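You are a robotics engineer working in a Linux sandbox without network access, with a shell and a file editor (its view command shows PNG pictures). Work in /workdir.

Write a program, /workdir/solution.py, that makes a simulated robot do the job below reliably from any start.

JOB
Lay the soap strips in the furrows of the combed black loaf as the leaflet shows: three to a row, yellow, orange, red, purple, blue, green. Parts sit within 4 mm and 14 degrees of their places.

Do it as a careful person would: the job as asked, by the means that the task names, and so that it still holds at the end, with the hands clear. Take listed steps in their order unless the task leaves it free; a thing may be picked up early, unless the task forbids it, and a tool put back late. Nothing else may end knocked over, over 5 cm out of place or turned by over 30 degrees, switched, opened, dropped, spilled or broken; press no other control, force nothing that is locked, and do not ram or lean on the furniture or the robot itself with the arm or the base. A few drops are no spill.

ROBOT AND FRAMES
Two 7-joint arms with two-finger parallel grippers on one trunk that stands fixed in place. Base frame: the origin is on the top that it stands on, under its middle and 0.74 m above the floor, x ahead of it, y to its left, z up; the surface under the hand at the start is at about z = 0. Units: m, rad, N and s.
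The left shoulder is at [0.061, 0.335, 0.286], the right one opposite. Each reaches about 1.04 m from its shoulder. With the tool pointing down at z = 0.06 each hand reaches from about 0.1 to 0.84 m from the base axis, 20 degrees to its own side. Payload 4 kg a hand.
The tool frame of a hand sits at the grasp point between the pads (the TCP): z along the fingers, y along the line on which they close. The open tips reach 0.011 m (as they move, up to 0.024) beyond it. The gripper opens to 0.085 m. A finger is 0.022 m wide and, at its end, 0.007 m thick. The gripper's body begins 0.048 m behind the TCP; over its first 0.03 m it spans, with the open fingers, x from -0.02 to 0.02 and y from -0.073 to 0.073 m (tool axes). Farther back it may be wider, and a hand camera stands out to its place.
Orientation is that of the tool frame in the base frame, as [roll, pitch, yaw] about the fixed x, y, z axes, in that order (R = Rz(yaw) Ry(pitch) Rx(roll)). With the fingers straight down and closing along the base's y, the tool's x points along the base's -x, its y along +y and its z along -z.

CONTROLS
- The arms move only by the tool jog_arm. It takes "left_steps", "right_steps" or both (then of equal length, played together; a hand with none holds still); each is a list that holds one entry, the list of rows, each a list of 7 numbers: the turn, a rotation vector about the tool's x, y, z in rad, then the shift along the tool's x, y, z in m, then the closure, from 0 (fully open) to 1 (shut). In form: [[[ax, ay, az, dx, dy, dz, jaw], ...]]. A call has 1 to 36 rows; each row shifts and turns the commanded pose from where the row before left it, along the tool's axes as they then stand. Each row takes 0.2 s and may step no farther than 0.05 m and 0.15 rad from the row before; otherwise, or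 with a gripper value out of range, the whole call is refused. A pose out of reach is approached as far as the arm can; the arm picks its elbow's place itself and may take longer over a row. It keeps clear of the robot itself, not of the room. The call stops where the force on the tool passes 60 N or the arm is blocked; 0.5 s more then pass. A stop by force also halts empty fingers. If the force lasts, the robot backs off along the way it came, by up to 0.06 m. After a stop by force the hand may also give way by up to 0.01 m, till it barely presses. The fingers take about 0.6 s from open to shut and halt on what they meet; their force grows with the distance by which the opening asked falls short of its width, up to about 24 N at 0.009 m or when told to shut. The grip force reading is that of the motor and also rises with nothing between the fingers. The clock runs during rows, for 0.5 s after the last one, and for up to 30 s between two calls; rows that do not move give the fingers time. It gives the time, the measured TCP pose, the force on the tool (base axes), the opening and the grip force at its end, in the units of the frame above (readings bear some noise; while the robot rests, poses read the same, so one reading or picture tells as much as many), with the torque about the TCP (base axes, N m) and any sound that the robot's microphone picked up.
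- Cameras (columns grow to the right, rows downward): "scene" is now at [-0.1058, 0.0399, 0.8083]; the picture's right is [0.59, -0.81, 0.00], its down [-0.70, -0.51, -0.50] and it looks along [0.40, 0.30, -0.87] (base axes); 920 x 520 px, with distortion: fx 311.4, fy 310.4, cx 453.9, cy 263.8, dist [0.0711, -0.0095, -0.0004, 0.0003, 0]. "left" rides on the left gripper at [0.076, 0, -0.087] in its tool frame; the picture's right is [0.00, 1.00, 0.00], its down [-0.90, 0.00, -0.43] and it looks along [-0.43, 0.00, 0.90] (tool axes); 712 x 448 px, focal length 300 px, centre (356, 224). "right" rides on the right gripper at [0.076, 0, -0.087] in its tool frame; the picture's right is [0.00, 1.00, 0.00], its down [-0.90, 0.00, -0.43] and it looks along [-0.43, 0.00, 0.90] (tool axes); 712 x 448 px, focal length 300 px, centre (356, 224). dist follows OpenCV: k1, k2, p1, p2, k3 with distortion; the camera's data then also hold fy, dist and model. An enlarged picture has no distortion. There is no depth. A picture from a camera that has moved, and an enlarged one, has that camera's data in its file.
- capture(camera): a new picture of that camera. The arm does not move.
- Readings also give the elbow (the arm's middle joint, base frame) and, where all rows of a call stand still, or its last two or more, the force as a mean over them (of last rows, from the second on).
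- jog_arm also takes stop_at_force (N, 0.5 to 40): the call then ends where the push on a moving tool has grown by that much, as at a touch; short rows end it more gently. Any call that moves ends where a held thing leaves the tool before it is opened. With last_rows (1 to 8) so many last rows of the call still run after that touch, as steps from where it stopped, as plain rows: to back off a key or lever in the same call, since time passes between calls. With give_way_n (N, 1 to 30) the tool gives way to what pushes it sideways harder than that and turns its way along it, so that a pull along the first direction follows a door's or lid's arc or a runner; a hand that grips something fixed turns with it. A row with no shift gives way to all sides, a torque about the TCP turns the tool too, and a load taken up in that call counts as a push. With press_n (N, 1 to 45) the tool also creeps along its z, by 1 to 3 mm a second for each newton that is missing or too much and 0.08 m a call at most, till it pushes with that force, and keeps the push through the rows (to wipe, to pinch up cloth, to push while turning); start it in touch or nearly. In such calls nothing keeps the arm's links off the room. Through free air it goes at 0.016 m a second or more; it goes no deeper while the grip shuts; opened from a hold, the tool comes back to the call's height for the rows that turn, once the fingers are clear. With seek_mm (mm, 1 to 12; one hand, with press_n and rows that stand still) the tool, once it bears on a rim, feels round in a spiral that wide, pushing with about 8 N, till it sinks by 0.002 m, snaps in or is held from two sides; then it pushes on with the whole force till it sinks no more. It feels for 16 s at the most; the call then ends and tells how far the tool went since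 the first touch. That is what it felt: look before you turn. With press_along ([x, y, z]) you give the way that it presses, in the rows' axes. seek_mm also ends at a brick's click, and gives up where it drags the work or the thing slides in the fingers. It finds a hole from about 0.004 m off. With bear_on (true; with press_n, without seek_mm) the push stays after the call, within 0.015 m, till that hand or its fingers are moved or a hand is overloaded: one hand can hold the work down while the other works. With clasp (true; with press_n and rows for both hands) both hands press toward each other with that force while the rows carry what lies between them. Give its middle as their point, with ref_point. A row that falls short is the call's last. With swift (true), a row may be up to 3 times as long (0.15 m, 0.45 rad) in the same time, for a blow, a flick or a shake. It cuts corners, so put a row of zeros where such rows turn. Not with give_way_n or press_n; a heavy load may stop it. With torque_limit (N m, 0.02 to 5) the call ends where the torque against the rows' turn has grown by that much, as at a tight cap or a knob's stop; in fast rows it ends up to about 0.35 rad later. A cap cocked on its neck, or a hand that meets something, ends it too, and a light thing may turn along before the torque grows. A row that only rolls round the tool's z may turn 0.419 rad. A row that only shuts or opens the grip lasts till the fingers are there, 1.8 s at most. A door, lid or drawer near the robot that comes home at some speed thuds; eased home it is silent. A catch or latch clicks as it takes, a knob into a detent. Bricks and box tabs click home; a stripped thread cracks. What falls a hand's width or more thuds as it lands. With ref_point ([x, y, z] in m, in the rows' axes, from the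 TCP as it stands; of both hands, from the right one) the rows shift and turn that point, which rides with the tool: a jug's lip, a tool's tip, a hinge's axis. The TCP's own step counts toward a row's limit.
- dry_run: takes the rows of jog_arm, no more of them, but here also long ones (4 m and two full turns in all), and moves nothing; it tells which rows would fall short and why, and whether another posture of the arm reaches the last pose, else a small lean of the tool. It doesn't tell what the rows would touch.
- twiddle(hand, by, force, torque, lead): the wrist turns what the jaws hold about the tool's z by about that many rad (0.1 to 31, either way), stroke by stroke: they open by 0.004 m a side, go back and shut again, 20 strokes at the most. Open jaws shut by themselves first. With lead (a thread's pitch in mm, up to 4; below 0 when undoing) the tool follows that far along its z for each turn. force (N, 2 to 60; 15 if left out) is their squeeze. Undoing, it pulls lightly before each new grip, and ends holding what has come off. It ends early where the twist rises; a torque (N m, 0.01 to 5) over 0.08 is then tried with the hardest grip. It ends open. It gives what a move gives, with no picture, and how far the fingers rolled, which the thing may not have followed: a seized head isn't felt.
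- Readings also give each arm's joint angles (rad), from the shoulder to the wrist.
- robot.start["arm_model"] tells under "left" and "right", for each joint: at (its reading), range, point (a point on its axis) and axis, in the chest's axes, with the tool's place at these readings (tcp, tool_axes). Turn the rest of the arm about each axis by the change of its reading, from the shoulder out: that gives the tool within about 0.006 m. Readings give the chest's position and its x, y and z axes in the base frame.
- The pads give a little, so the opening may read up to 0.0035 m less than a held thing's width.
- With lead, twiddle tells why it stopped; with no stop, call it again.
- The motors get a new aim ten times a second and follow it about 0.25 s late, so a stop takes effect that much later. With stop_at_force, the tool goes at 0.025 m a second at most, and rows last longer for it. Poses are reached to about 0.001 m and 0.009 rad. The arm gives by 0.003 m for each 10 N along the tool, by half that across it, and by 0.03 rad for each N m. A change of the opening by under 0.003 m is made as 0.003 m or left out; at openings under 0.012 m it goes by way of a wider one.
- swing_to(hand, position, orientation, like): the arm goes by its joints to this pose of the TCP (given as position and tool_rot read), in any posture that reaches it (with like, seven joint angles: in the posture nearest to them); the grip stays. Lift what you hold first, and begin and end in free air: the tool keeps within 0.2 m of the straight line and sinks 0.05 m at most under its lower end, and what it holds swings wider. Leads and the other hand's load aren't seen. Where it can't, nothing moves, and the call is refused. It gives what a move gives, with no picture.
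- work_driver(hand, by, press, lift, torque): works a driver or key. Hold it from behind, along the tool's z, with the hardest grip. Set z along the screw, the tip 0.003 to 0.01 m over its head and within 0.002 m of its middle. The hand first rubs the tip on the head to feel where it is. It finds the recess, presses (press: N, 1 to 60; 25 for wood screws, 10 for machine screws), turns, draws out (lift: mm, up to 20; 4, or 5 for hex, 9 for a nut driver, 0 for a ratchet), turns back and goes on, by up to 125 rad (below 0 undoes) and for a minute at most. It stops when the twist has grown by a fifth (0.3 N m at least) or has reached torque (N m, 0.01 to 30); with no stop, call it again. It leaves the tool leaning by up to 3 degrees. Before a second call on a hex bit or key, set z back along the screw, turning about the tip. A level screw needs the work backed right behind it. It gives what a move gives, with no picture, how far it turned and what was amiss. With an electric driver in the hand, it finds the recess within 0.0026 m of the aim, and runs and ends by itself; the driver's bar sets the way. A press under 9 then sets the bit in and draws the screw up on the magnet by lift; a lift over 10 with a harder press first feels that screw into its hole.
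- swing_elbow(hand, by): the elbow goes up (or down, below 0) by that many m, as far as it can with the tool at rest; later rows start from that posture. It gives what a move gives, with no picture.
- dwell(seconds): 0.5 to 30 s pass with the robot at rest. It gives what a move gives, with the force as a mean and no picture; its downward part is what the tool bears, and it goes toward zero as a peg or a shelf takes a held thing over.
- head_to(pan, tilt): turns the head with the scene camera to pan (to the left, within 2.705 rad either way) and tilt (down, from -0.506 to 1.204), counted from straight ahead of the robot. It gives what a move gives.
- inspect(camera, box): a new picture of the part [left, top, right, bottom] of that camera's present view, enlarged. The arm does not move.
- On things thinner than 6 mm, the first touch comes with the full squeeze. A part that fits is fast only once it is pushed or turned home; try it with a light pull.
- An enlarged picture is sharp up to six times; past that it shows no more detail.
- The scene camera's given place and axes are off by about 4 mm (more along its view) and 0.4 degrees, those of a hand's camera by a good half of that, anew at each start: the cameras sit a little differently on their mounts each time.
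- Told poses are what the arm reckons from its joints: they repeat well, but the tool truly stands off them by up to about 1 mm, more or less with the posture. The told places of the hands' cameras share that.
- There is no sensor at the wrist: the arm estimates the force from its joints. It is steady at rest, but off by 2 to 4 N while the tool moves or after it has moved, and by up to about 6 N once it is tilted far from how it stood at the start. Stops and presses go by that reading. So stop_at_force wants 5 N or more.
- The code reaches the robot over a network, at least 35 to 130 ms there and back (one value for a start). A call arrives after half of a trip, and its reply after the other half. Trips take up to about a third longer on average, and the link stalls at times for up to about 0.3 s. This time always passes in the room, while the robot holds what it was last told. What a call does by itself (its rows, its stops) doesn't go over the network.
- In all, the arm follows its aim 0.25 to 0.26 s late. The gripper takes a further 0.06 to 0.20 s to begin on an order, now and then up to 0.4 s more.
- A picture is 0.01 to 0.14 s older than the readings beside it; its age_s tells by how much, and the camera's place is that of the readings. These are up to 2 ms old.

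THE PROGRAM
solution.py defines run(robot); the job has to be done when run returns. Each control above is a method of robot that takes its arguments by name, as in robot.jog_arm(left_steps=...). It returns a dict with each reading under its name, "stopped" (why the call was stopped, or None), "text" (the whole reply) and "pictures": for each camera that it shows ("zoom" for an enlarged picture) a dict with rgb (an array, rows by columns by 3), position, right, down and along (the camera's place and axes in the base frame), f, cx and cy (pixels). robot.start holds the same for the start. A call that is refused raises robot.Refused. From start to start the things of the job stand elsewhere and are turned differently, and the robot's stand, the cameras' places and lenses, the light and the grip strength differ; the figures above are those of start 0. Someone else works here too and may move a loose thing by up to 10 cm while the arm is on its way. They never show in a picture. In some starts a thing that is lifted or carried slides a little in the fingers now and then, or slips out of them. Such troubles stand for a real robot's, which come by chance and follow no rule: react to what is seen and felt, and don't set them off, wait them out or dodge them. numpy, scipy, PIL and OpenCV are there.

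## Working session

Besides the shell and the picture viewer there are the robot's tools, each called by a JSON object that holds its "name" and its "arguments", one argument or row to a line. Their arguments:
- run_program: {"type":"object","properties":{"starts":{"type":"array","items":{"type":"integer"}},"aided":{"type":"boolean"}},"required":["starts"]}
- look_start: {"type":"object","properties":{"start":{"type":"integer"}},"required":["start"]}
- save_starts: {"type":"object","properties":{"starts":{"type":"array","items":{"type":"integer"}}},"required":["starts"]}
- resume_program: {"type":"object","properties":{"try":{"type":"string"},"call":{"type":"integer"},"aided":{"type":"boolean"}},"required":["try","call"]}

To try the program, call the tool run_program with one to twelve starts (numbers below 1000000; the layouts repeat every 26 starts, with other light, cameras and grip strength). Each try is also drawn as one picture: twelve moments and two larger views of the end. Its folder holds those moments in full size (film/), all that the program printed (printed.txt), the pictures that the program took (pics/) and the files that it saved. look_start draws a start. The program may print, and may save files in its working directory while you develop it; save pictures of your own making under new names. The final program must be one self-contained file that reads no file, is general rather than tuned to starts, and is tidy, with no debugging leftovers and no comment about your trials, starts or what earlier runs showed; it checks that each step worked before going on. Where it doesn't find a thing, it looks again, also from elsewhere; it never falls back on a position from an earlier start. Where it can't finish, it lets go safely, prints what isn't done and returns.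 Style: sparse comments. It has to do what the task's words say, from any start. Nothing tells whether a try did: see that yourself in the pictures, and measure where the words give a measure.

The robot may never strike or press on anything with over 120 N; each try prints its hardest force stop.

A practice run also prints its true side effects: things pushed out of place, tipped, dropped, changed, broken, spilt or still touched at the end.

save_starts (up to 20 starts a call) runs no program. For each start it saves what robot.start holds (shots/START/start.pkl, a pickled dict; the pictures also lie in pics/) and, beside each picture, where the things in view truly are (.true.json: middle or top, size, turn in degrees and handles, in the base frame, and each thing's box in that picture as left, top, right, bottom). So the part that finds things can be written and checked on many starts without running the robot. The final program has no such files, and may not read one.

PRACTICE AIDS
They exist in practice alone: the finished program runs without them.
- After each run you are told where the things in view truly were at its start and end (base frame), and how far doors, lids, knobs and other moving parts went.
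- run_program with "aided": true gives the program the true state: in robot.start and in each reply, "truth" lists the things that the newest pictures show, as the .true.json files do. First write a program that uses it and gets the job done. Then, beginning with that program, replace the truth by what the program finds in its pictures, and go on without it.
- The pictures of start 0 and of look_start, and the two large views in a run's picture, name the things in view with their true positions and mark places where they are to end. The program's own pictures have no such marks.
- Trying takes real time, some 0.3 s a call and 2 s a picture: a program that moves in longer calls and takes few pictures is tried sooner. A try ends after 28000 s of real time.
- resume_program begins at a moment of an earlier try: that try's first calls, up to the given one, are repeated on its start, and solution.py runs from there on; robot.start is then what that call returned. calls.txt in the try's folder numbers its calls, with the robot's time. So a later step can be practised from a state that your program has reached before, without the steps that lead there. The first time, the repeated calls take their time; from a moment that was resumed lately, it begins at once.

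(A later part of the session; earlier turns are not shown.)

```bash
cd /workdir; f() { grep -h "ROWS\|FAULT\|PRY\|touch\|  end \|STATE\|POSTURE\|ASTRAY\|retrieve\|STOP\|judge\|refind\|GAVE\|BUG\|PRINT\|shove" runs/028_start$1/log.txt | sed 's/np.float64//g; s/array//' | cut -c2-5,14-150 | sed -n "$2"; }; f 17 8,75p
```

```text
 109 FAULT turn
 131   POSTURE ROLLED False True [13.3 14.4  1.5] 0.3 true [-1.1  0.4] z 0.006 yaw -150.0 tilt 90
 162 FAULT turn
 183   POSTURE ROLLED False True [13.5  8.6  6. ] 0.3 true [-2.5 -0.6] z 0.006 yaw 179.0 tilt 90
 220 FAULT drop [ 0.023 -0.019 -0.014  0.   ]
 227   judge (3, 0) False true [-18.9 -12.8] z 0.106 yaw 90.0 tilt 4
 233   STATE overlook [('pur', -27, -112, 7, 90, 4)]
 233   ASTRAY purple (([-0.0275, -0.1102,  0.1004]), (90.0), 'true [ 0.9 -1.5] z 0.106 yaw 90.0 tilt 4')
 236   ASTRAY purple (([-0.0273, -0.1109,  0.0993]), (90.0), 'true [ 0.7 -0.9] z 0.106 yaw 90.0 tilt 4')
 236 retrieve right purple nd
 254   STATE overlook []
 258   POSTURE  True False [11.3  1.   6. ] 0.0 true [ 0.8 -0. ] z 0.007 yaw 180.0 tilt 0
 263 FAULT turn
 286   POSTURE ROLLED False True [13.3 12.9  1.7] 0.3 true [-1.5  1.2] z 0.006 yaw -150.0 tilt 90
 290 FAULT side
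 301   POSTURE ROLLED False True [13.6  8.9  3.3] -0.8 true [-1.5  0.4] z 0.099 yaw -90.0 tilt 101
 301   judge (3, 0) False true [-1.5  0.8] z 0.099 yaw -90.0 tilt 101
 307   STATE overlook [('pur', -7, -98, 0, 90, 101)]
 307   ASTRAY purple (([-0.0055, -0.098 ,  0.0914]), (90.0), 'true [-1.1  0.2] z 0.099 yaw -90.0 tilt 101')
 310   ASTRAY purple (([-0.0057, -0.0968,  0.0929]), (89.0), 'true [-0.9 -1. ] z 0.099 yaw -90.0 tilt 101')
 312   POSTURE ROLLED False True [13.6  9.6  6.9] -1.7 true [ 0.8 -0.3] z 0.099 yaw -90.0 tilt 101
 312   judge (3, 0) False true [0.8 0.2] z 0.099 yaw -90.0 tilt 101
 312 retrieve left purple nd
 313   STATE before [('pur', -7, -98, 0, 90, 101)]
 313   PRY {'behind': (0.0085), 'lean': (0.4363323129985824), 'sink': (0.003)} 0.0057
 318    STOP stopped in row 5 (left hand): the force on the tool changed by as much as was asked; the commanded pose now lies on the row's li
 318     touch [-0.05   -0.6804 -0.3181]
 320     end [11.95   -2.2804 -0.3181]
 328   STATE overlook [('red', 15, -2, 0, 93, 0), ('red', 20, -99, 0, 93, 0), ('pur', 5, -98, 0, 93, 103)]
 328   ASTRAY red None
 328   ASTRAY purple (([ 0.0068, -0.0969,  0.0947]), (93.0), 'true [-1.4 -0.9] z 0.099 yaw -87.0 tilt 103')
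 331   ASTRAY purple (([ 0.0065, -0.0975,  0.093 ]), (92.0), 'true [-1.  -0.3] z 0.099 yaw -87.0 tilt 103')
 331 retrieve left purple nd
 334    STOP stopped in row 4 (left hand): the force on the tool changed by as much as was asked; the commanded pose now lies on the row's li
 344   STATE overlook [('red', 15, -2, 0, 93, 0), ('red', 20, -99, 0, 93, 0), ('pur', 5, -98, 0, 93, 102)]
 344   ASTRAY red None
 344   ASTRAY purple (([ 0.0068, -0.098 ,  0.0923]), (93.0), 'true [-1.4  0.2] z 0.099 yaw -87.0 tilt 102')
 347   ASTRAY purple (([ 0.0069, -0.0979,  0.0924]), (93.0), 'true [-1.4  0.2] z 0.099 yaw -87.0 tilt 102')
 347   STATE before [('red', 15, -2, 0, 93, 0), ('red', 20, -99, 0, 93, 0), ('pur', 5, -98, 0, 93, 102)]
 347   PRY {'behind': (0.0085), 'lean': (0.4363323129985824), 'sink': (0.003)} -0.0083
 354    STOP stopped in row 4 (left hand): the force on the tool changed by as much as was asked; the commanded pose now lies on the row's li
 354     touch [-0.1597 -0.5349  1.6819]
 355     end [-14.9597  -0.1349   1.3819]
 362   STATE overlook [('red', 15, -2, 0, 93, 0), ('red', 20, -99, 0, 93, 0), ('pur', 4, -99, 0, 93, 131)]
 362   ASTRAY red None
 362   ASTRAY purple (([ 0.0055, -0.098 ,  0.0936]), (93.0), 'true [-1.1 -0.7] z 0.099 yaw -87.0 tilt 131')
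 365   ASTRAY purple (([ 0.0056, -0.0981,  0.0931]), (93.0), 'true [-1.2 -0.7] z 0.099 yaw -87.0 tilt 131')
 365 retrieve left purple nd
 368    STOP stopped in row 4 (left hand): the force on the tool changed by as much as was asked; the commanded pose now lies on the row's li
 378   STATE overlook [('red', 15, -2, 0, 93, 0), ('red', 20, -99, 0, 93, 0), ('pur', 4, -99, 0, 93, 131)]
 378   ASTRAY red None
 378   ASTRAY purple (([ 0.0055, -0.0977,  0.0946]), (94.0), 'true [-1.1 -1.1] z 0.099 yaw -87.0 tilt 131')
 381   ASTRAY purple (([ 0.0055, -0.0983,  0.094 ]), (92.0), 'true [-1.1 -0.4] z 0.099 yaw -87.0 tilt 131')
 381 retrieve left purple nd
 384    STOP stopped in row 5 (left hand): the force on the tool changed by as much as was asked; the commanded pose now lies on the row's li
 394   STATE overlook [('red', 15, -2, 0, 93, 0), ('red', 20, -99, 0, 93, 0), ('pur', 4, -99, 0, 93, 131)]
 394   ASTRAY red None
 394   ASTRAY purple (([ 0.0051, -0.0976,  0.0938]), (95.0), 'true [-0.6 -1.2] z 0.099 yaw -87.0 tilt 131')
 397   ASTRAY purple (([ 0.0055, -0.098 ,  0.0938]), (92.0), 'true [-1.  -0.7] z 0.099 yaw -87.0 tilt 131')
 397   STATE before [('red', 15, -2, 0, 93, 0), ('red', 20, -99, 0, 93, 0), ('pur', 4, -99, 0, 93, 131)]
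 397   PRY {'behind': (0.0085), 'lean': (0.6981317007977318), 'sink': (0.003)} -0.0069
 403    STOP stopped in row 5 (left hand): the force on the tool changed by as much as was asked; the commanded pose now lies on the row's li
 403     touch [ 0.249   0.5652 -0.218 ]
 405     end [-10.351    0.0652   6.482 ]
 407 PRINT left arm fell short
 417 FAULT turn
 442   POSTURE ROLLED False True [13.2 11.1  5.4] 0.3 true [-0.1 -0.4] z 0.006 yaw 30.0 tilt 90
 446 FAULT side
```

```bash
cd /workdir && wc -l src/*.py && cat build.py
```

```text
   226 src/a_base.py
   339 src/b_vision.py
   190 src/c_arm.py
   925 src/d_job.py
   109 src/dev.py
    47 src/x_hand.py
    68 src/x_mend.py
    42 src/x_probe.py
    65 src/x_roll.py
     1 src/x_short.py
    76 src/x_turn.py
  2088 total
import sys
s=''.join(open(f'/workdir/src/{n}.py').read() for n in('a_base','b_vision','c_arm','d_job'))
if __name__=='__main__':
    for extra in sys.argv[1:]: s+='\n\n'+open(f'/workdir/src/{extra}.py').read()
    open('/workdir/solution.py','w').write(s)
```

```bash
cd /workdir && cat src/a_base.py src/b_vision.py
```

```text
"""Lay 18 soap strips in the furrows of the combed loaf, three to a row, in rainbow order."""
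import itertools
from contextlib import suppress
from types import SimpleNamespace

import cv2
import numpy as np
from scipy.ndimage import gaussian_filter, map_coordinates, maximum_filter1d, median_filter
from scipy.optimize import least_squares
from scipy.spatial.transform import Rotation

# Hue ranges in degrees, listed from the far furrow to the near one.
COLOURS = {'yellow': (38, 90), 'orange': (4, 28), 'red': (-25, 4),
           'purple': (238, 290), 'blue': (195, 238), 'green': (100, 170)}

LENGTH, WIDTH, HEIGHT = 0.095, 0.013, 0.0147
RIM_Z, FLOOR_Z = 0.0996, 0.0916
RIM_OUTER, RIM_INNER = (0.0518, 0.1538), (0.0445, 0.148)
FURROWS = (0.0365, 0.0222, 0.0074, -0.0074, -0.0222, -0.0365)
SEATS = (-0.098, 0.0, 0.098)

SPAN, TIP = 0.0853, 0.0244   # widest opening; how far the tips reach past the TCP
OPEN, LOOSE = 0.026, 0.016   # openings to take and to let go of a strip
NARROW = 0.019               # opening to take one off the loaf
GRIP_Z = 0.0063              # height of the tips above a strip's underside
MARGIN = 0.004
deg = np.radians
inv = np.linalg.inv


class Trouble(Exception):
    """A step did not go as planned."""


# ---------------------------------------------------------------- geometry

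def frame(x=0.0, y=0.0, z=0.0, yaw=0.0, pitch=0.0, roll=0.0):
    x, y, z, yaw, pitch, roll = np.broadcast_arrays(x, y, z, yaw, pitch, roll)
    T = np.tile(np.eye(4), (x.size, 1, 1))
    angles = np.stack([roll, pitch, yaw], -1).reshape(-1, 3)
    T[:, :3, :3] = Rotation.from_euler('xyz', angles).as_matrix()
    T[:, :3, 3] = np.stack([x, y, z], -1).reshape(-1, 3)
    return T.reshape(x.shape + (4, 4))


DOWN = np.diag([-1.0, 1.0, -1.0, 1.0])
FLIP = np.diag([-1.0, -1.0, 1.0, 1.0])


def grid(*axes):
    return [a.ravel() for a in np.meshgrid(*axes, indexing='ij')]


def apply(T, points):
    return np.asarray(points) @ T[..., :3, :3].swapaxes(-1, -2) + T[..., None, :3, 3]


def shifted(T, by):
    T = T.copy()
    T[..., :3, 3] += by
    return T


def raised(T, by):
    return shifted(T, [0, 0, by])


def heading(T):
    return np.arctan2(T[..., 1, 0], T[..., 0, 0])


def half_turn(angle):
    return (angle + np.pi / 2) % np.pi - np.pi / 2


def apart(A, B):
    """Distance and angle between two strip poses; a strip's ends are alike."""
    return np.linalg.norm(A[:2, 3] - B[:2, 3]), abs(half_turn(heading(A) - heading(B)))


def turns(R):
    return Rotation.from_matrix(R).as_rotvec()


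def line(A, B):
    turn, shift = turns(A[:3, :3].T @ B[:3, :3]), B[:3, 3] - A[:3, 3]
    count = 2 + int(max(np.linalg.norm(shift) / 0.003, np.linalg.norm(turn) / 0.012))
    t = np.linspace(0, 1, count)[:, None]
    T = shifted(np.tile(A, (count, 1, 1)), t * shift)
    T[:, :3, :3] = A[:3, :3] @ Rotation.from_rotvec(t * turn).as_matrix()
    return T


def thinned(path, step, turn):
    """Poses of a dense path, about step metres or turn radians apart."""
    shift = np.linalg.norm(np.diff(path[:, :3, 3], axis=0), axis=1)
    angle = np.linalg.norm(turns(path[:-1, :3, :3].swapaxes(1, 2) @ path[1:, :3, :3]), axis=1)
    effort = np.r_[0, np.cumsum(np.maximum(shift / step, angle / turn) + 1e-9)]
    marks = np.linspace(0, effort[-1], 1 + int(np.ceil(effort[-1])))
    return np.unique(np.searchsorted(effort, marks).clip(0, len(path) - 1))


class Solid:
    """A box in some frame, with its surface blown up by a radius."""

    def __init__(self, T, x0, x1, y0, y1, z0, z1, radius=0.0):
        low, high = np.sort([[x0, y0, z0], [x1, y1, z1]], axis=0)
        T = T @ frame(*(low + high) / 2)
        self.R, self.centre = T[:3, :3].astype(np.float32), T[:3, 3].astype(np.float32)
        self.half, self.radius = ((high - low) / 2).astype(np.float32), radius
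        self.extent = np.abs(self.R) @ self.half + radius

    def distance(self, points):
        over = np.abs((points - self.centre) @ self.R) - self.half
        out = np.maximum(over, 0)
        return np.sqrt(np.einsum('...i,...i', out, out)) - self.radius - 0.01 * ~out.any(-1)

    def blocks(self, eye, rays, pad):
        """Whether the stretches from eye to eye + ray pass through it."""
        start, rays = (eye - self.centre) @ self.R, rays @ self.R + 1e-12
        middle, half = -start / rays, (self.half + self.radius + pad) / np.abs(rays)
        return (middle - half).max(-1).clip(0) < np.minimum((middle + half).min(-1), 1)


def capsule(a, b, radius):
    along = b - a
    T = frame(*a, np.arctan2(along[1], along[0]), -np.arctan2(along[2], np.hypot(*along[:2])))
    return Solid(T, 0, np.linalg.norm(along), 0, 0, 0, 0, radius)


def clearance(points, radii, solids, cap=0.03):
    """Least distance of each set of balls (sets, balls, 3) from the solids."""
    points = points.astype(np.float32)
    reach = np.broadcast_to(radii, points.shape[1]).astype(np.float32)
    low, high = (points - reach[:, None]).min(1) - cap, (points + reach[:, None]).max(1) + cap
    least = np.full(len(points), cap)
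    for s in solids:
        near = ((low < s.centre + s.extent) & (high > s.centre - s.extent)).all(1) & (least > 0)
        if near.any():
            least[near] = np.minimum(least[near], (s.distance(points[near]) - reach).min(1))
    return least


def mould_solids(T):
    return [Solid(T, -0.058, 0.058, -0.159, 0.159, 0, 0.1, 0.002),
            Solid(T, -0.056, 0.056, -0.183, 0.183, 0.072, 0.083, 0.004),
            Solid(T, -0.033, 0.033, 0.16, 0.184, 0.09, 0.113, 0.003),
            Solid(T, -0.033, 0.033, -0.16, -0.184, 0.09, 0.113, 0.003)]


def loaf_solids(T):
    """The loaf's ridges and the rim round them, closer than mould_solids has them."""
    return [Solid(T, -0.058, 0.058, -0.159, 0.159, 0, FLOOR_Z + 0.004)] + mould_solids(T)[2:] + [
        Solid(T, *box, 0, RIM_Z) for s in (-1, 1) for box in (
            (s * RIM_INNER[0], s * 0.058, -0.159, 0.159), (-0.058, 0.058, s * RIM_INNER[1], s * 0.159))]


def bench_solids(T):
    """Leaflets, racks, trays and walls, in the frame of the mould's place on the bench."""
    solids = [Solid(T, *box) for box in (
        (0.135, 0.345, -0.22, 0.22, 0.066, 0.081), (0.142, 0.345, 0.205, 0.22, 0, 0.07),
        (0.142, 0.345, -0.205, -0.22, 0, 0.07), (-0.06, 0.06, -0.361, -0.41, 0, 0.016),
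        (-0.078, 0.078, -0.373, -0.41, 0, 0.057), (-0.11, 0.11, -0.405, -0.52, 0, 0.058),
        (-0.17, -0.14, -0.42, -0.51, 0, 0.013), (-0.2, 0.15, -0.52, -1.2, 0, 0.085),
        (-0.215, -0.01, 0.355, 0.71, 0, 0.06), (-0.36, -0.25, 0.36, 0.75, 0, 0.07),
        (-1, 1, -1.17, -2, 0, 2), (0.34, 1, -2, 2, 0, 2))]
    for x, y, z in ((0.1445, 0, 0.08), (0.0275, 0.56, 0), (0.1445, -0.665, 0)):
        solids.append(Solid(T @ frame(x, y, z, pitch=deg(36)), 0, 0.005, -0.21, 0.21, 0, 0.33))
        solids.append(Solid(T @ frame(x, y, z), 0.1, 0.25, -0.21, 0.21, 0, 0.13))
    return solids


def strip_solid(T):
    return Solid(T, -LENGTH / 2, LENGTH / 2, -WIDTH / 2, WIDTH / 2, 0, HEIGHT)


def rectangle(half, z):
    return np.stack(grid((-half[0], half[0]), (-half[1], half[1]), z), 1)


MAST = [Solid(frame(), 0, 0, 0, 0, 0, 0.01, 0.05),
        Solid(frame(), -0.06, 0.065, -0.03, 0.03, 0.04, 0.12),
        Solid(frame(-0.02, pitch=-0.16), 0, 0, 0, 0, 0.1, 0.8, 0.03)]
SPINE = np.c_[np.linspace(-0.041, 0.041, 12), np.zeros(12), np.full(12, HEIGHT / 2)]
SHAPE = np.array([(sx * x, sy * y, z) for sx in (-1, 1) for sy in (-1, 1) for x, y, z in (
    (0.0473, 0.0045, 0), (0.045, 0.0058, 0), (0.0475, 0.0045, 0.009), (0.045, 0.0064, 0.003),
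    (0.045, 0.0064, 0.009), (0.0468, 0.003, 0.0125), (0.044, 0.0048, 0.0128), (0.043, 0.0018, HEIGHT))])


def tip_reach(opening):
    return TIP - 0.057 + np.sqrt(0.057 ** 2 - max(opening / 2 - 0.006, 0) ** 2)


def finger_sections(opening):
    """Cross-sections of one finger, from its tip back: half x, inner y, outer y, z."""
    w, tip = opening / 2, tip_reach(opening)
    return np.array([(0.009, w, w + 0.0076, tip), (0.011, w, w + 0.015, tip - 0.005),
                     (0.011, w, w + 0.017, tip - 0.034), (0.0195, w + 0.002, w + 0.029, tip - 0.045),
                     (0.0195, w / 2 + 0.004, 0.053 + 0.5 * w, tip / 2 - 0.058),
                     (0.0195, 0.007, 0.063 + 0.24 * w, -0.07), (0.0195, 0.007, 0.05, -0.09)])


def box_surface(x0, x1, y0, y1, z0, z1):
    axes = [np.linspace(a, b, 2 + int(abs(b - a) / 0.012)) for a, b in ((x0, x1), (y0, y1), (z0, z1))]
    P = np.stack(grid(*axes), 1)
    return P[((P == P.min(0)) | (P == P.max(0))).any(1)]


CAMERA = frame(0.076, 0, -0.087, pitch=-0.444) @ frame(yaw=np.pi / 2)


def hand_balls(opening):
    """The hand and wrist as balls in the tool frame."""
    points, sections = [], finger_sections(opening)
    for a, b in zip(sections, sections[1:]):
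        for x, inner, outer, z in np.linspace(a, b, 1 + int(np.ceil((a[3] - b[3]) / 0.009)), endpoint=False):
            points += [(sx * x, sy * y, z) for sx in (-1, 1) for sy in (-1, 1)
                       for y in np.linspace(inner, outer, 2 + int((outer - inner) / 0.02))]
            points += [(0, sy * outer, z) for sy in (-1, 1)]
    points = np.vstack([points, apply(CAMERA, box_surface(-0.022, 0.022, -0.021, 0.021, -0.025, 0))])
    balls = [(0, 0, z, 0.04 if z > -0.14 else 0.046) for z in np.arange(-0.112, -0.3, -0.02)]
    balls += [(0, 0, -0.31, 0.062)] + [(0.07, y, -0.152, 0.018) for y in (-0.03, -0.01, 0.01, 0.03)]
    balls += [(-0.045, y, z, 0.017) for y in (-0.005, 0.005) for z in (-0.1, -0.11)]
    balls = np.vstack([np.c_[points, np.zeros(len(points))], balls])
    return balls[:, :3], balls[:, 3]


# ---------------------------------------------------------------- pictures

def correction(mount):
    return frame(*mount[:3], *mount[3:6])


def camera_pose(picture):
    T = frame(*picture['position'])
    T[:3, :3] = Rotation.from_matrix(np.array([picture[k] for k in ('right', 'down', 'along')]).T).as_matrix()
    return T


class View:
    """A picture with its camera. A hand camera's told place is corrected by mount."""

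    def __init__(self, picture, tool=np.eye(4), mount=np.zeros(6), opening=None):
        self.rgb = np.asarray(picture['rgb']).astype(np.float32)
        self.height, self.width = self.rgb.shape[:2]
        self.focal = np.array([picture['f'], picture.get('fy', picture['f'])])
        self.middle = np.array([picture['cx'], picture['cy']]) - 0.5
        self.dist = picture.get('dist')
        self.tool, self.on_tool = tool, inv(tool) @ camera_pose(picture)
        self.remount(mount)
        self.hand = np.zeros((self.height, self.width), np.uint8)
        if opening is not None:
            self.draw_hand(opening)

    def remount(self, mount):
        self.T = self.tool @ CAMERA @ correction(mount) @ inv(CAMERA) @ self.on_tool
        self.eye = self.T[:3, 3]

    def project(self, points):
        local = (points - self.eye) @ self.T[:3, :3]
        flat = local[..., :2] / np.maximum(local[..., 2:], 1e-3)
        if self.dist is not None:
            r2 = (flat ** 2).sum(-1, keepdims=True).clip(0, 4)
            flat = flat * (1 + self.dist[0] * r2 + self.dist[1] * r2 ** 2 + self.dist[4] * r2 ** 3)
        return flat * self.focal + self.middle

    def on_plane(self, pixels, z):
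        flat = (pixels - self.middle) / self.focal
        rays = np.concatenate([flat, np.ones_like(flat[..., :1])], -1) @ self.T[:3, :3].T
        return self.eye + rays * (self.eye[2] - z) / np.maximum(-rays[..., 2:], 0.02)

    def sample(self, image, pose, xs, ys, z):
        """An image's values over a grid in a frame, one row for each x."""
        x, y = np.meshgrid(xs, ys, indexing='ij')
        pixels = self.project(apply(pose, np.stack([x, y, np.full_like(x, z)], -1)))
        return map_coordinates(image.astype(np.float32), pixels[..., ::-1].transpose(2, 0, 1), order=1)

    def silhouette(self, points, grow=0):
        mask = np.zeros_like(self.hand)
        corners = np.round(self.project(points).clip(-3000, 3000)).astype(np.int32)
        cv2.fillConvexPoly(mask, cv2.convexHull(corners), 1)
        return cv2.dilate(mask, np.ones((2 * grow + 1,) * 2, np.uint8)) > 0

    def draw_hand(self, opening):
        sections = finger_sections(opening)[:-1]
        for a, b, side in zip([*sections[:-1]] * 2, [*sections[1:]] * 2, np.repeat((-1, 1), 5)):
            corners = [(sx * s[0], side * y, s[3]) for s in (a, b) for sx in (-1, 1) for y in s[1:3]]
            self.hand |= self.silhouette(apply(self.tool, corners), 4)
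        self.hand |= self.silhouette(apply(self.tool, rectangle((0.02, 0.07), (-0.05, -0.08))), 4)

    def shows(self, points, solids=(), border=6):
        u, v = np.round(self.project(points).clip(-1, 5000)).astype(int).T
        inside = (u >= border) & (u < self.width - border) & (v >= border) & (v < self.height - border)
        inside[inside] = self.hand[v[inside], u[inside]] == 0
        for s in solids:
            inside &= ~s.blocks(self.eye, points - self.eye, 0.001)
        return inside

    def hidden(self, solids, z):
        """Pixels where the plane at height z is covered by the hand or a solid."""
        u, v = np.meshgrid(np.arange(0.5, self.width, 2), np.arange(0.5, self.height, 2))
        rays = (self.on_plane(np.stack([u, v], -1), z) - self.eye).astype(np.float32)
        mask = np.linalg.norm(rays, axis=-1) > 0.75
        for s in solids:
            mask[~mask] = s.blocks(self.eye, rays[~mask], 0.003)
        mask = cv2.resize(mask.astype(np.uint8), (self.width, self.height), interpolation=cv2.INTER_NEAREST)
        mask[[0, -1]] = mask[:, [0, -1]] = 1
        return (mask | self.hand) > 0

    def cast(self):
        """The colour of grey things in this picture."""
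        pixels = self.rgb[::4, ::4].reshape(-1, 3)
        top, low = pixels.max(1), pixels.min(1)
        grey = pixels[(top > 70) & (top < 235) & (top - low < 0.3 * top)]
        return np.median(grey / grey.mean(1, keepdims=True), 0) if len(grey) > 200 else np.ones(3)

    def balance(self, cast):
        hsv = cv2.cvtColor((self.rgb / cast).astype(np.float32), cv2.COLOR_RGB2HSV)
        self.hue, self.value = (hsv[..., 0] + 40) % 360 - 40, hsv[..., 2]
        self.saturation = np.minimum(hsv[..., 1], cv2.cvtColor(self.rgb, cv2.COLOR_RGB2HSV)[..., 1] + 0.03)

    def mask(self, colour=None):
        low, high = COLOURS.get(colour, (-40, 320))
        mask = (self.hue > low - 5) & (self.hue < high + 5) & (self.saturation > 0.27)
        mask &= self.saturation * self.value > 14
        return cv2.medianBlur(mask.astype(np.uint8), 3) > 0

    def chroma(self, colour):
        return self.mask(colour) * self.saturation * self.value


def spot_mould(view, centre, reach, yaws):
    """Best match of a crimson ring round something that is not bare bench: score, pose."""
    step = 0.002
    xs, ys = (np.arange(c - r - 0.17, c + r + 0.17, step) for c, r in zip(centre, reach))
    points = np.stack([*np.meshgrid(xs, ys, indexing='ij'), np.full((len(xs), len(ys)), RIM_Z)], -1)
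    u, v = view.project(points).astype(np.float32).transpose(2, 0, 1)
    top = cv2.remap(view.rgb / view.cast().astype(np.float32), u, v, cv2.INTER_LINEAR) + 4
    r, g, b = top.transpose(2, 0, 1)
    known = top.max(2) > 4.5
    crimson = (np.clip(((r - g) / r - 0.25) / 0.25, 0, 1) * (b > 0.9 * g)).astype(np.float32)
    filling = (known & (crimson < 0.3) & ((top.max(2) < 90) | (top.min(2) < 0.6 * top.max(2)))).astype(np.float32)
    x, y = np.meshgrid(*[np.arange(-85, 86) * step] * 2, indexing='ij')
    best = (-np.inf, None)
    for yaw in yaws:
        a, c = np.abs(x * np.cos(yaw) + y * np.sin(yaw)), np.abs(y * np.cos(yaw) - x * np.sin(yaw))
        beyond = np.maximum(a - RIM_OUTER[0], c - RIM_OUTER[1])
        ring, inside, outside = (m / m.sum() for m in (
            (beyond < 0) & (beyond > -0.007), beyond < -0.012, (beyond > 0.001) & (beyond < 0.006)))
        score = cv2.filter2D(crimson, -1, ring - inside - 0.5 * outside) + cv2.filter2D(filling, -1, inside)
        score = score[85:-85, 85:-85]
        i, j = np.unravel_index(score.argmax(), score.shape)
        if score[i, j] > best[0]:
            best = (score[i, j], frame(xs[i + 85], ys[j + 85], yaw=yaw))
    return best


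def rim_samples():
    points, normals = [], []
    for (a, b), outward in ((RIM_OUTER, 1), (RIM_INNER, -1)):
        for s in (-1, 1):
            points += [(s * a, y, RIM_Z) for y in np.linspace(-0.14, 0.14, 60)]
            points += [(x, s * b, RIM_Z) for x in np.linspace(-0.038, 0.038, 30)]
            normals += [(s * outward, 0, 0)] * 60 + [(0, s * outward, 0)] * 30
    return np.array(points), np.array(normals, float)


RIM_POINTS, RIM_NORMALS = rim_samples()


def rim_edges(view, mould, window):
    """Look for the rim's edges where they stand free against what lies below."""
    points, normals = apply(mould, RIM_POINTS), RIM_NORMALS @ mould[:3, :3].T
    sight = view.eye - points
    which = np.flatnonzero(view.shows(points, border=10) & ((sight * normals).sum(1) < 0)
                           & (np.linalg.norm(sight, axis=1) < 2.2 * sight[:, 2]))
    points, normals = points[which], normals[which]
    pixels = view.project(points)
    along = view.project(points + 0.001 * np.cross([0, 0, 1], normals)) - pixels
    across = along[:, ::-1] * [1, -1] / np.linalg.norm(along, axis=1, keepdims=True)
    span = ((view.project(points + window * normals) - pixels) * across).sum(1, keepdims=True)
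    across, span = across * np.sign(span), np.maximum(np.abs(span), 2.5)
    trial = pixels[:, None] + (span * np.linspace(-1, 1, 81))[..., None] * across[:, None]
    redness = cv2.GaussianBlur(view.rgb[..., 0] - view.rgb[..., 1], (0, 0), 0.7)
    inner, outer = (map_coordinates(redness, (trial + k * across[:, None])[..., ::-1].transpose(2, 0, 1), order=1)
                    for k in (-1, 1))
    drop = inner - outer
    at = drop.argmax(1)
    found = (drop.max(1, initial=0) > 12) & (at > 0) & (at < 80)
    return SimpleNamespace(points=RIM_POINTS[which][found], pixels=trial[np.arange(len(at)), at][found],
                           across=across[found], expected=len(which))


def fit_rim(views, mould, mount=None, windows=(0.005, 0.002)):
    """Refine the mould's pose, and the camera's mount if given, on the rim's edges.

    Returns the pose, the mount, how many edge points should show, and the share of them that agree.
    """
    x = np.zeros(3) if mount is None else np.r_[0, 0, 0, mount]
    spread = np.array([0.01, 0.01, 0.03] + [0.003] * 3 + [0.004] * 3)[:len(x)]

    def placed(x):
        for view in views if mount is not None else ():
            view.remount(x[3:])
        return mould @ frame(x[0], x[1], yaw=x[2])

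    def misses(x):
        pose = placed(x)
        return np.concatenate([((v.project(apply(pose, e.points)) - e.pixels) * e.across).sum(1)
                               for v, e in zip(views, edges)] + [x / spread])

    for window in windows:
        pose = placed(x)
        edges = [rim_edges(view, pose, window) for view in views]
        x = least_squares(misses, x, loss='cauchy', f_scale=0.6, x_scale=1e-3).x
    expected = sum(e.expected for e in edges)
    agree = (np.abs(misses(x)[:-len(x)]) < 1.3).sum() / max(expected, 1)
    return placed(x), x[3:], expected, agree


class Outline:
    """The extremes of a mask in many directions; those that touch hidden pixels are only bounds."""

    def __init__(self, view, mask, hidden, pose):
        self.view, self.mask, self.hidden = view, mask, hidden
        edge = np.vstack(cv2.findContours(mask.astype(np.uint8), cv2.RETR_EXTERNAL, cv2.CHAIN_APPROX_NONE)[0])[:, 0]
        cut = cv2.dilate(hidden.astype(np.uint8), np.ones((5, 5), np.uint8))[edge[:, 1], edge[:, 0]] > 0
        ends = view.project(apply(pose, SPINE[[0, -1]]))
        angles = np.arctan2(*(ends[1] - ends[0])[::-1]) + deg(
            np.add.outer((0, 180), (-12, 0, 12, 30, 55, 75, 84, 90, 96, 105, 125, 150)).ravel())
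        self.ways = np.stack([np.cos(angles), np.sin(angles)])
        extent = edge @ self.ways
        self.bound = extent[cut].max(0, initial=-np.inf) > extent.max(0) - 1
        self.extent = extent.max(0) + 0.5
        self.scale = np.linalg.norm(pose[:3, 3] - view.eye) / view.focal[0]

    def misses(self, pose, grow):
        over = ((self.view.project(apply(pose, SHAPE)) @ self.ways).max(0) + grow - self.extent) * self.scale
        return np.where(self.bound, np.minimum(over, 0), over)


def fit_strip(outlines, start):
    """Fit a strip to its outlines: level at the given height from one, freely from several."""
    prior = np.array([0.0006, 0.003, 0.003, 0.003, 0.003, 0.0003])[:4 if len(outlines) == 1 else 6]

    def placed(x):
        _, along, across, yaw, z, pitch = np.r_[x, 0, 0][:6]
        return start @ frame(along, across, z, yaw, pitch)

    def misses(x):
        return np.concatenate([o.misses(placed(x), x[0]) for o in outlines] + [x * prior])

    fit = least_squares(misses, 0 * prior, loss='soft_l1', f_scale=0.001,
                        x_scale=(1, 1e-3, 1e-3, 0.02, 1e-3, 0.02)[:len(prior)])
    pose, first = placed(fit.x), outlines[0]
    model = first.view.silhouette(apply(pose, SHAPE))
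    shown = (model & ~first.hidden).sum()
    error = np.sqrt((fit.fun[:-len(prior)] ** 2).sum() / max(sum((~o.bound).sum() for o in outlines), 1))
    return SimpleNamespace(pose=pose, error=error, scale=first.scale, ends=(~first.bound[[1, 13]]).sum(),
                           shown=shown / max(model.sum(), 1), filled=(model & first.mask).sum() / max(shown, 1))


def strip_ends(view, colour, pose):
    """How far a strip's two ends stand off along its axis, the +x end first; nan where none shows."""
    chroma, pixels = view.chroma(colour), view.project(apply(pose, SHAPE))
    axis = np.diff(view.project(apply(pose, SPINE[[0, -1]])), axis=0)[0]
    steps, offsets = np.arange(-0.018, 0.02, 0.0002), []
    for sign in (1, -1):
        x, _, z = SHAPE[np.argmax(sign * pixels @ axis)]
        # the colour fades a millimetre short of the rounded end
        band = view.sample(chroma, pose, x + sign * (steps - 0.001), np.linspace(-0.0055, 0.0055, 15), z)
        profile = np.percentile(band, 80, axis=1)
        inside = profile > np.maximum(0.55 * maximum_filter1d(profile, 21, origin=10), 4)
        offsets.append(sign * min(steps[:-1][inside[:-1] & ~inside[1:]], key=abs, default=np.nan))
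    return np.array(offsets)


def slide(view, colour, pose):
    """How far a strip lies along its axis from this pose; nan if its ends do not tell."""
    ends = strip_ends(view, colour, pose)
    if abs(ends[0] - ends[1]) < 0.003:
        return ends.mean()
    return 0.0 if (abs(ends) < 0.002).any() else np.nan


def covers(view, colour, pose):
    return view.sample(view.mask(colour), pose, np.linspace(-0.04, 0.04, 41), np.linspace(-0.004, 0.004, 9), 0.011).mean() > 0.55


def posture(view, colour, pose):
    """Which way up a strip lies, from an enlarged picture taken from above.

    Its top is lumpy and its underside flat. So when it leans or lies on its side it looks wider,
    with one wavy and one straight edge, and upside down its upper face is not dappled.
    """
    xs, ys = np.arange(-0.04, 0.04, 0.00025), np.arange(-0.013, 0.013, 0.0001)
    chroma = view.sample(view.chroma(colour), pose, xs, ys, HEIGHT / 2)
    inside = chroma > 0.35 * median_filter(np.percentile(chroma[:, abs(ys) < 0.005], 75, axis=1), 21)[:, None]
    inside = cv2.morphologyEx(inside.astype(np.uint8), cv2.MORPH_OPEN, np.ones((5, 5)))
    edges = np.array([gaussian_filter(median_filter(ys[::s][inside[:, ::s].argmax(1)], 9), 3) for s in (1, -1)])
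    waves = np.array([np.abs(e - np.polyval(np.polyfit(xs, e, 1), xs)).mean() for e in edges]) + 1e-6
    face = np.log(30 + view.sample(view.rgb.sum(2), pose, xs, np.arange(-0.004, 0.004, 0.00025), 0.013))
    dapple = np.percentile(np.abs(gaussian_filter(face, (3, 8)) - gaussian_filter(face, 8)), 75)
    lopsided, width = waves.max() / waves.min(), np.median(edges[1] - edges[0])
    return SimpleNamespace(upright=lopsided < 2.2 and dapple > 0.015, on_side=lopsided > 2.8, aside=edges.mean(),
                           rolled=lopsided > 2.8 or lopsided > 1.6 and width > 0.0127 or dapple < 0.012,
                           top=np.sign(waves[1] - waves[0] + 1e-9) * pose[:3, 1], raw=(width, lopsided, dapple))


def blobs(view, colour, mask):
    joined = cv2.morphologyEx(mask.astype(np.uint8), cv2.MORPH_CLOSE, np.ones((3, 3), np.uint8))
    _, labels, stats, _ = cv2.connectedComponentsWithStats(joined)
    low, high = COLOURS[colour]
    for label in np.flatnonzero(stats[1:, cv2.CC_STAT_AREA] > 40) + 1:
        blob = (labels == label) & mask
        if low < np.median(view.hue[blob]) <= high:
            yield blob


def footprint(view, blob, z):
    """Rough pose, length and width of what a blob shows, if that lies at height z."""
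    flat = view.on_plane(np.argwhere(blob)[:, ::-1].astype(float), z + HEIGHT / 2)[:, :2]
    middle, sides, angle = cv2.minAreaRect(flat.astype(np.float32) * 1000)
    yaw = deg(angle if sides[0] > sides[1] else angle + 90)
    return frame(middle[0] / 1000, middle[1] / 1000, z, yaw), max(sides) / 1000, min(sides) / 1000


def find_strips(view, hidden, tumbled=()):
    """Strips on the bench. Those of the tumbled colours may lean on something, and so fit less well."""
    found, coloured = [], view.mask()
    for colour in COLOURS:
        mask = view.mask(colour)
        covered = hidden | (cv2.morphologyEx((coloured & ~mask).astype(np.uint8), cv2.MORPH_OPEN, np.ones((5, 5))) > 0)
        for blob in blobs(view, colour, mask & ~hidden):
            rough, length, width = footprint(view, blob, 0)
            if not (0.028 < length < 0.135 and 0.006 < width < 0.045):
                continue
            fit = fit_strip([Outline(view, blob, covered, rough)], rough)
            if fit.error < (0.0025 if colour in tumbled else 0.0012) + 1.2 * fit.scale and fit.filled > 0.5 and fit.ends:
                fit.colour, fit.whole = colour, fit.ends == 2 and fit.shown > 0.85
                found.append(fit)
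    return found


def find_astray(views, colour, mould, seats):
    """The pose of a strip that lies on the loaf or its rim, apart from those in the given seats."""
    outlines, rough = [], None
    for view in views:
        hidden = view.hand > 0
        for seat in seats:
            hidden |= view.silhouette(apply(seat, SHAPE), 2)
        for z in (FLOOR_Z, RIM_Z) if colour == 'red' else ():   # the mould is nearly red too
            hidden |= ~view.silhouette(apply(mould, rectangle(np.subtract(RIM_INNER, 0.0015), z)))
        mask = view.mask(colour) & ~hidden & view.silhouette(apply(mould, rectangle((0.09, 0.19), (0.09, 0.12))))
        loaf = view.silhouette(apply(mould, rectangle(RIM_OUTER, (RIM_Z, 0.115))))
        speck = 1 + 2 * int(0.0028 * view.focal[0] / (view.eye[2] - RIM_Z))
        mask = cv2.morphologyEx(cv2.morphologyEx(mask.astype(np.uint8), cv2.MORPH_CLOSE, np.ones((3, 3))),
                                cv2.MORPH_OPEN, np.ones((speck, speck))) > 0
        blob = max(blobs(view, colour, mask), key=lambda blob: (blob & loaf).sum(), default=mask & False)
        if not (blob & loaf).any() or footprint(view, blob, RIM_Z)[1] < 0.028:
            return None
        rough = footprint(view, blob, FLOOR_Z + 0.004)[0] if rough is None else rough
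        outlines.append(Outline(view, blob, hidden, rough))
    fit = fit_strip(outlines, rough)
    return fit.pose if fit.pose[2, 3] > 0.07 and fit.error < 0.006 else None
```

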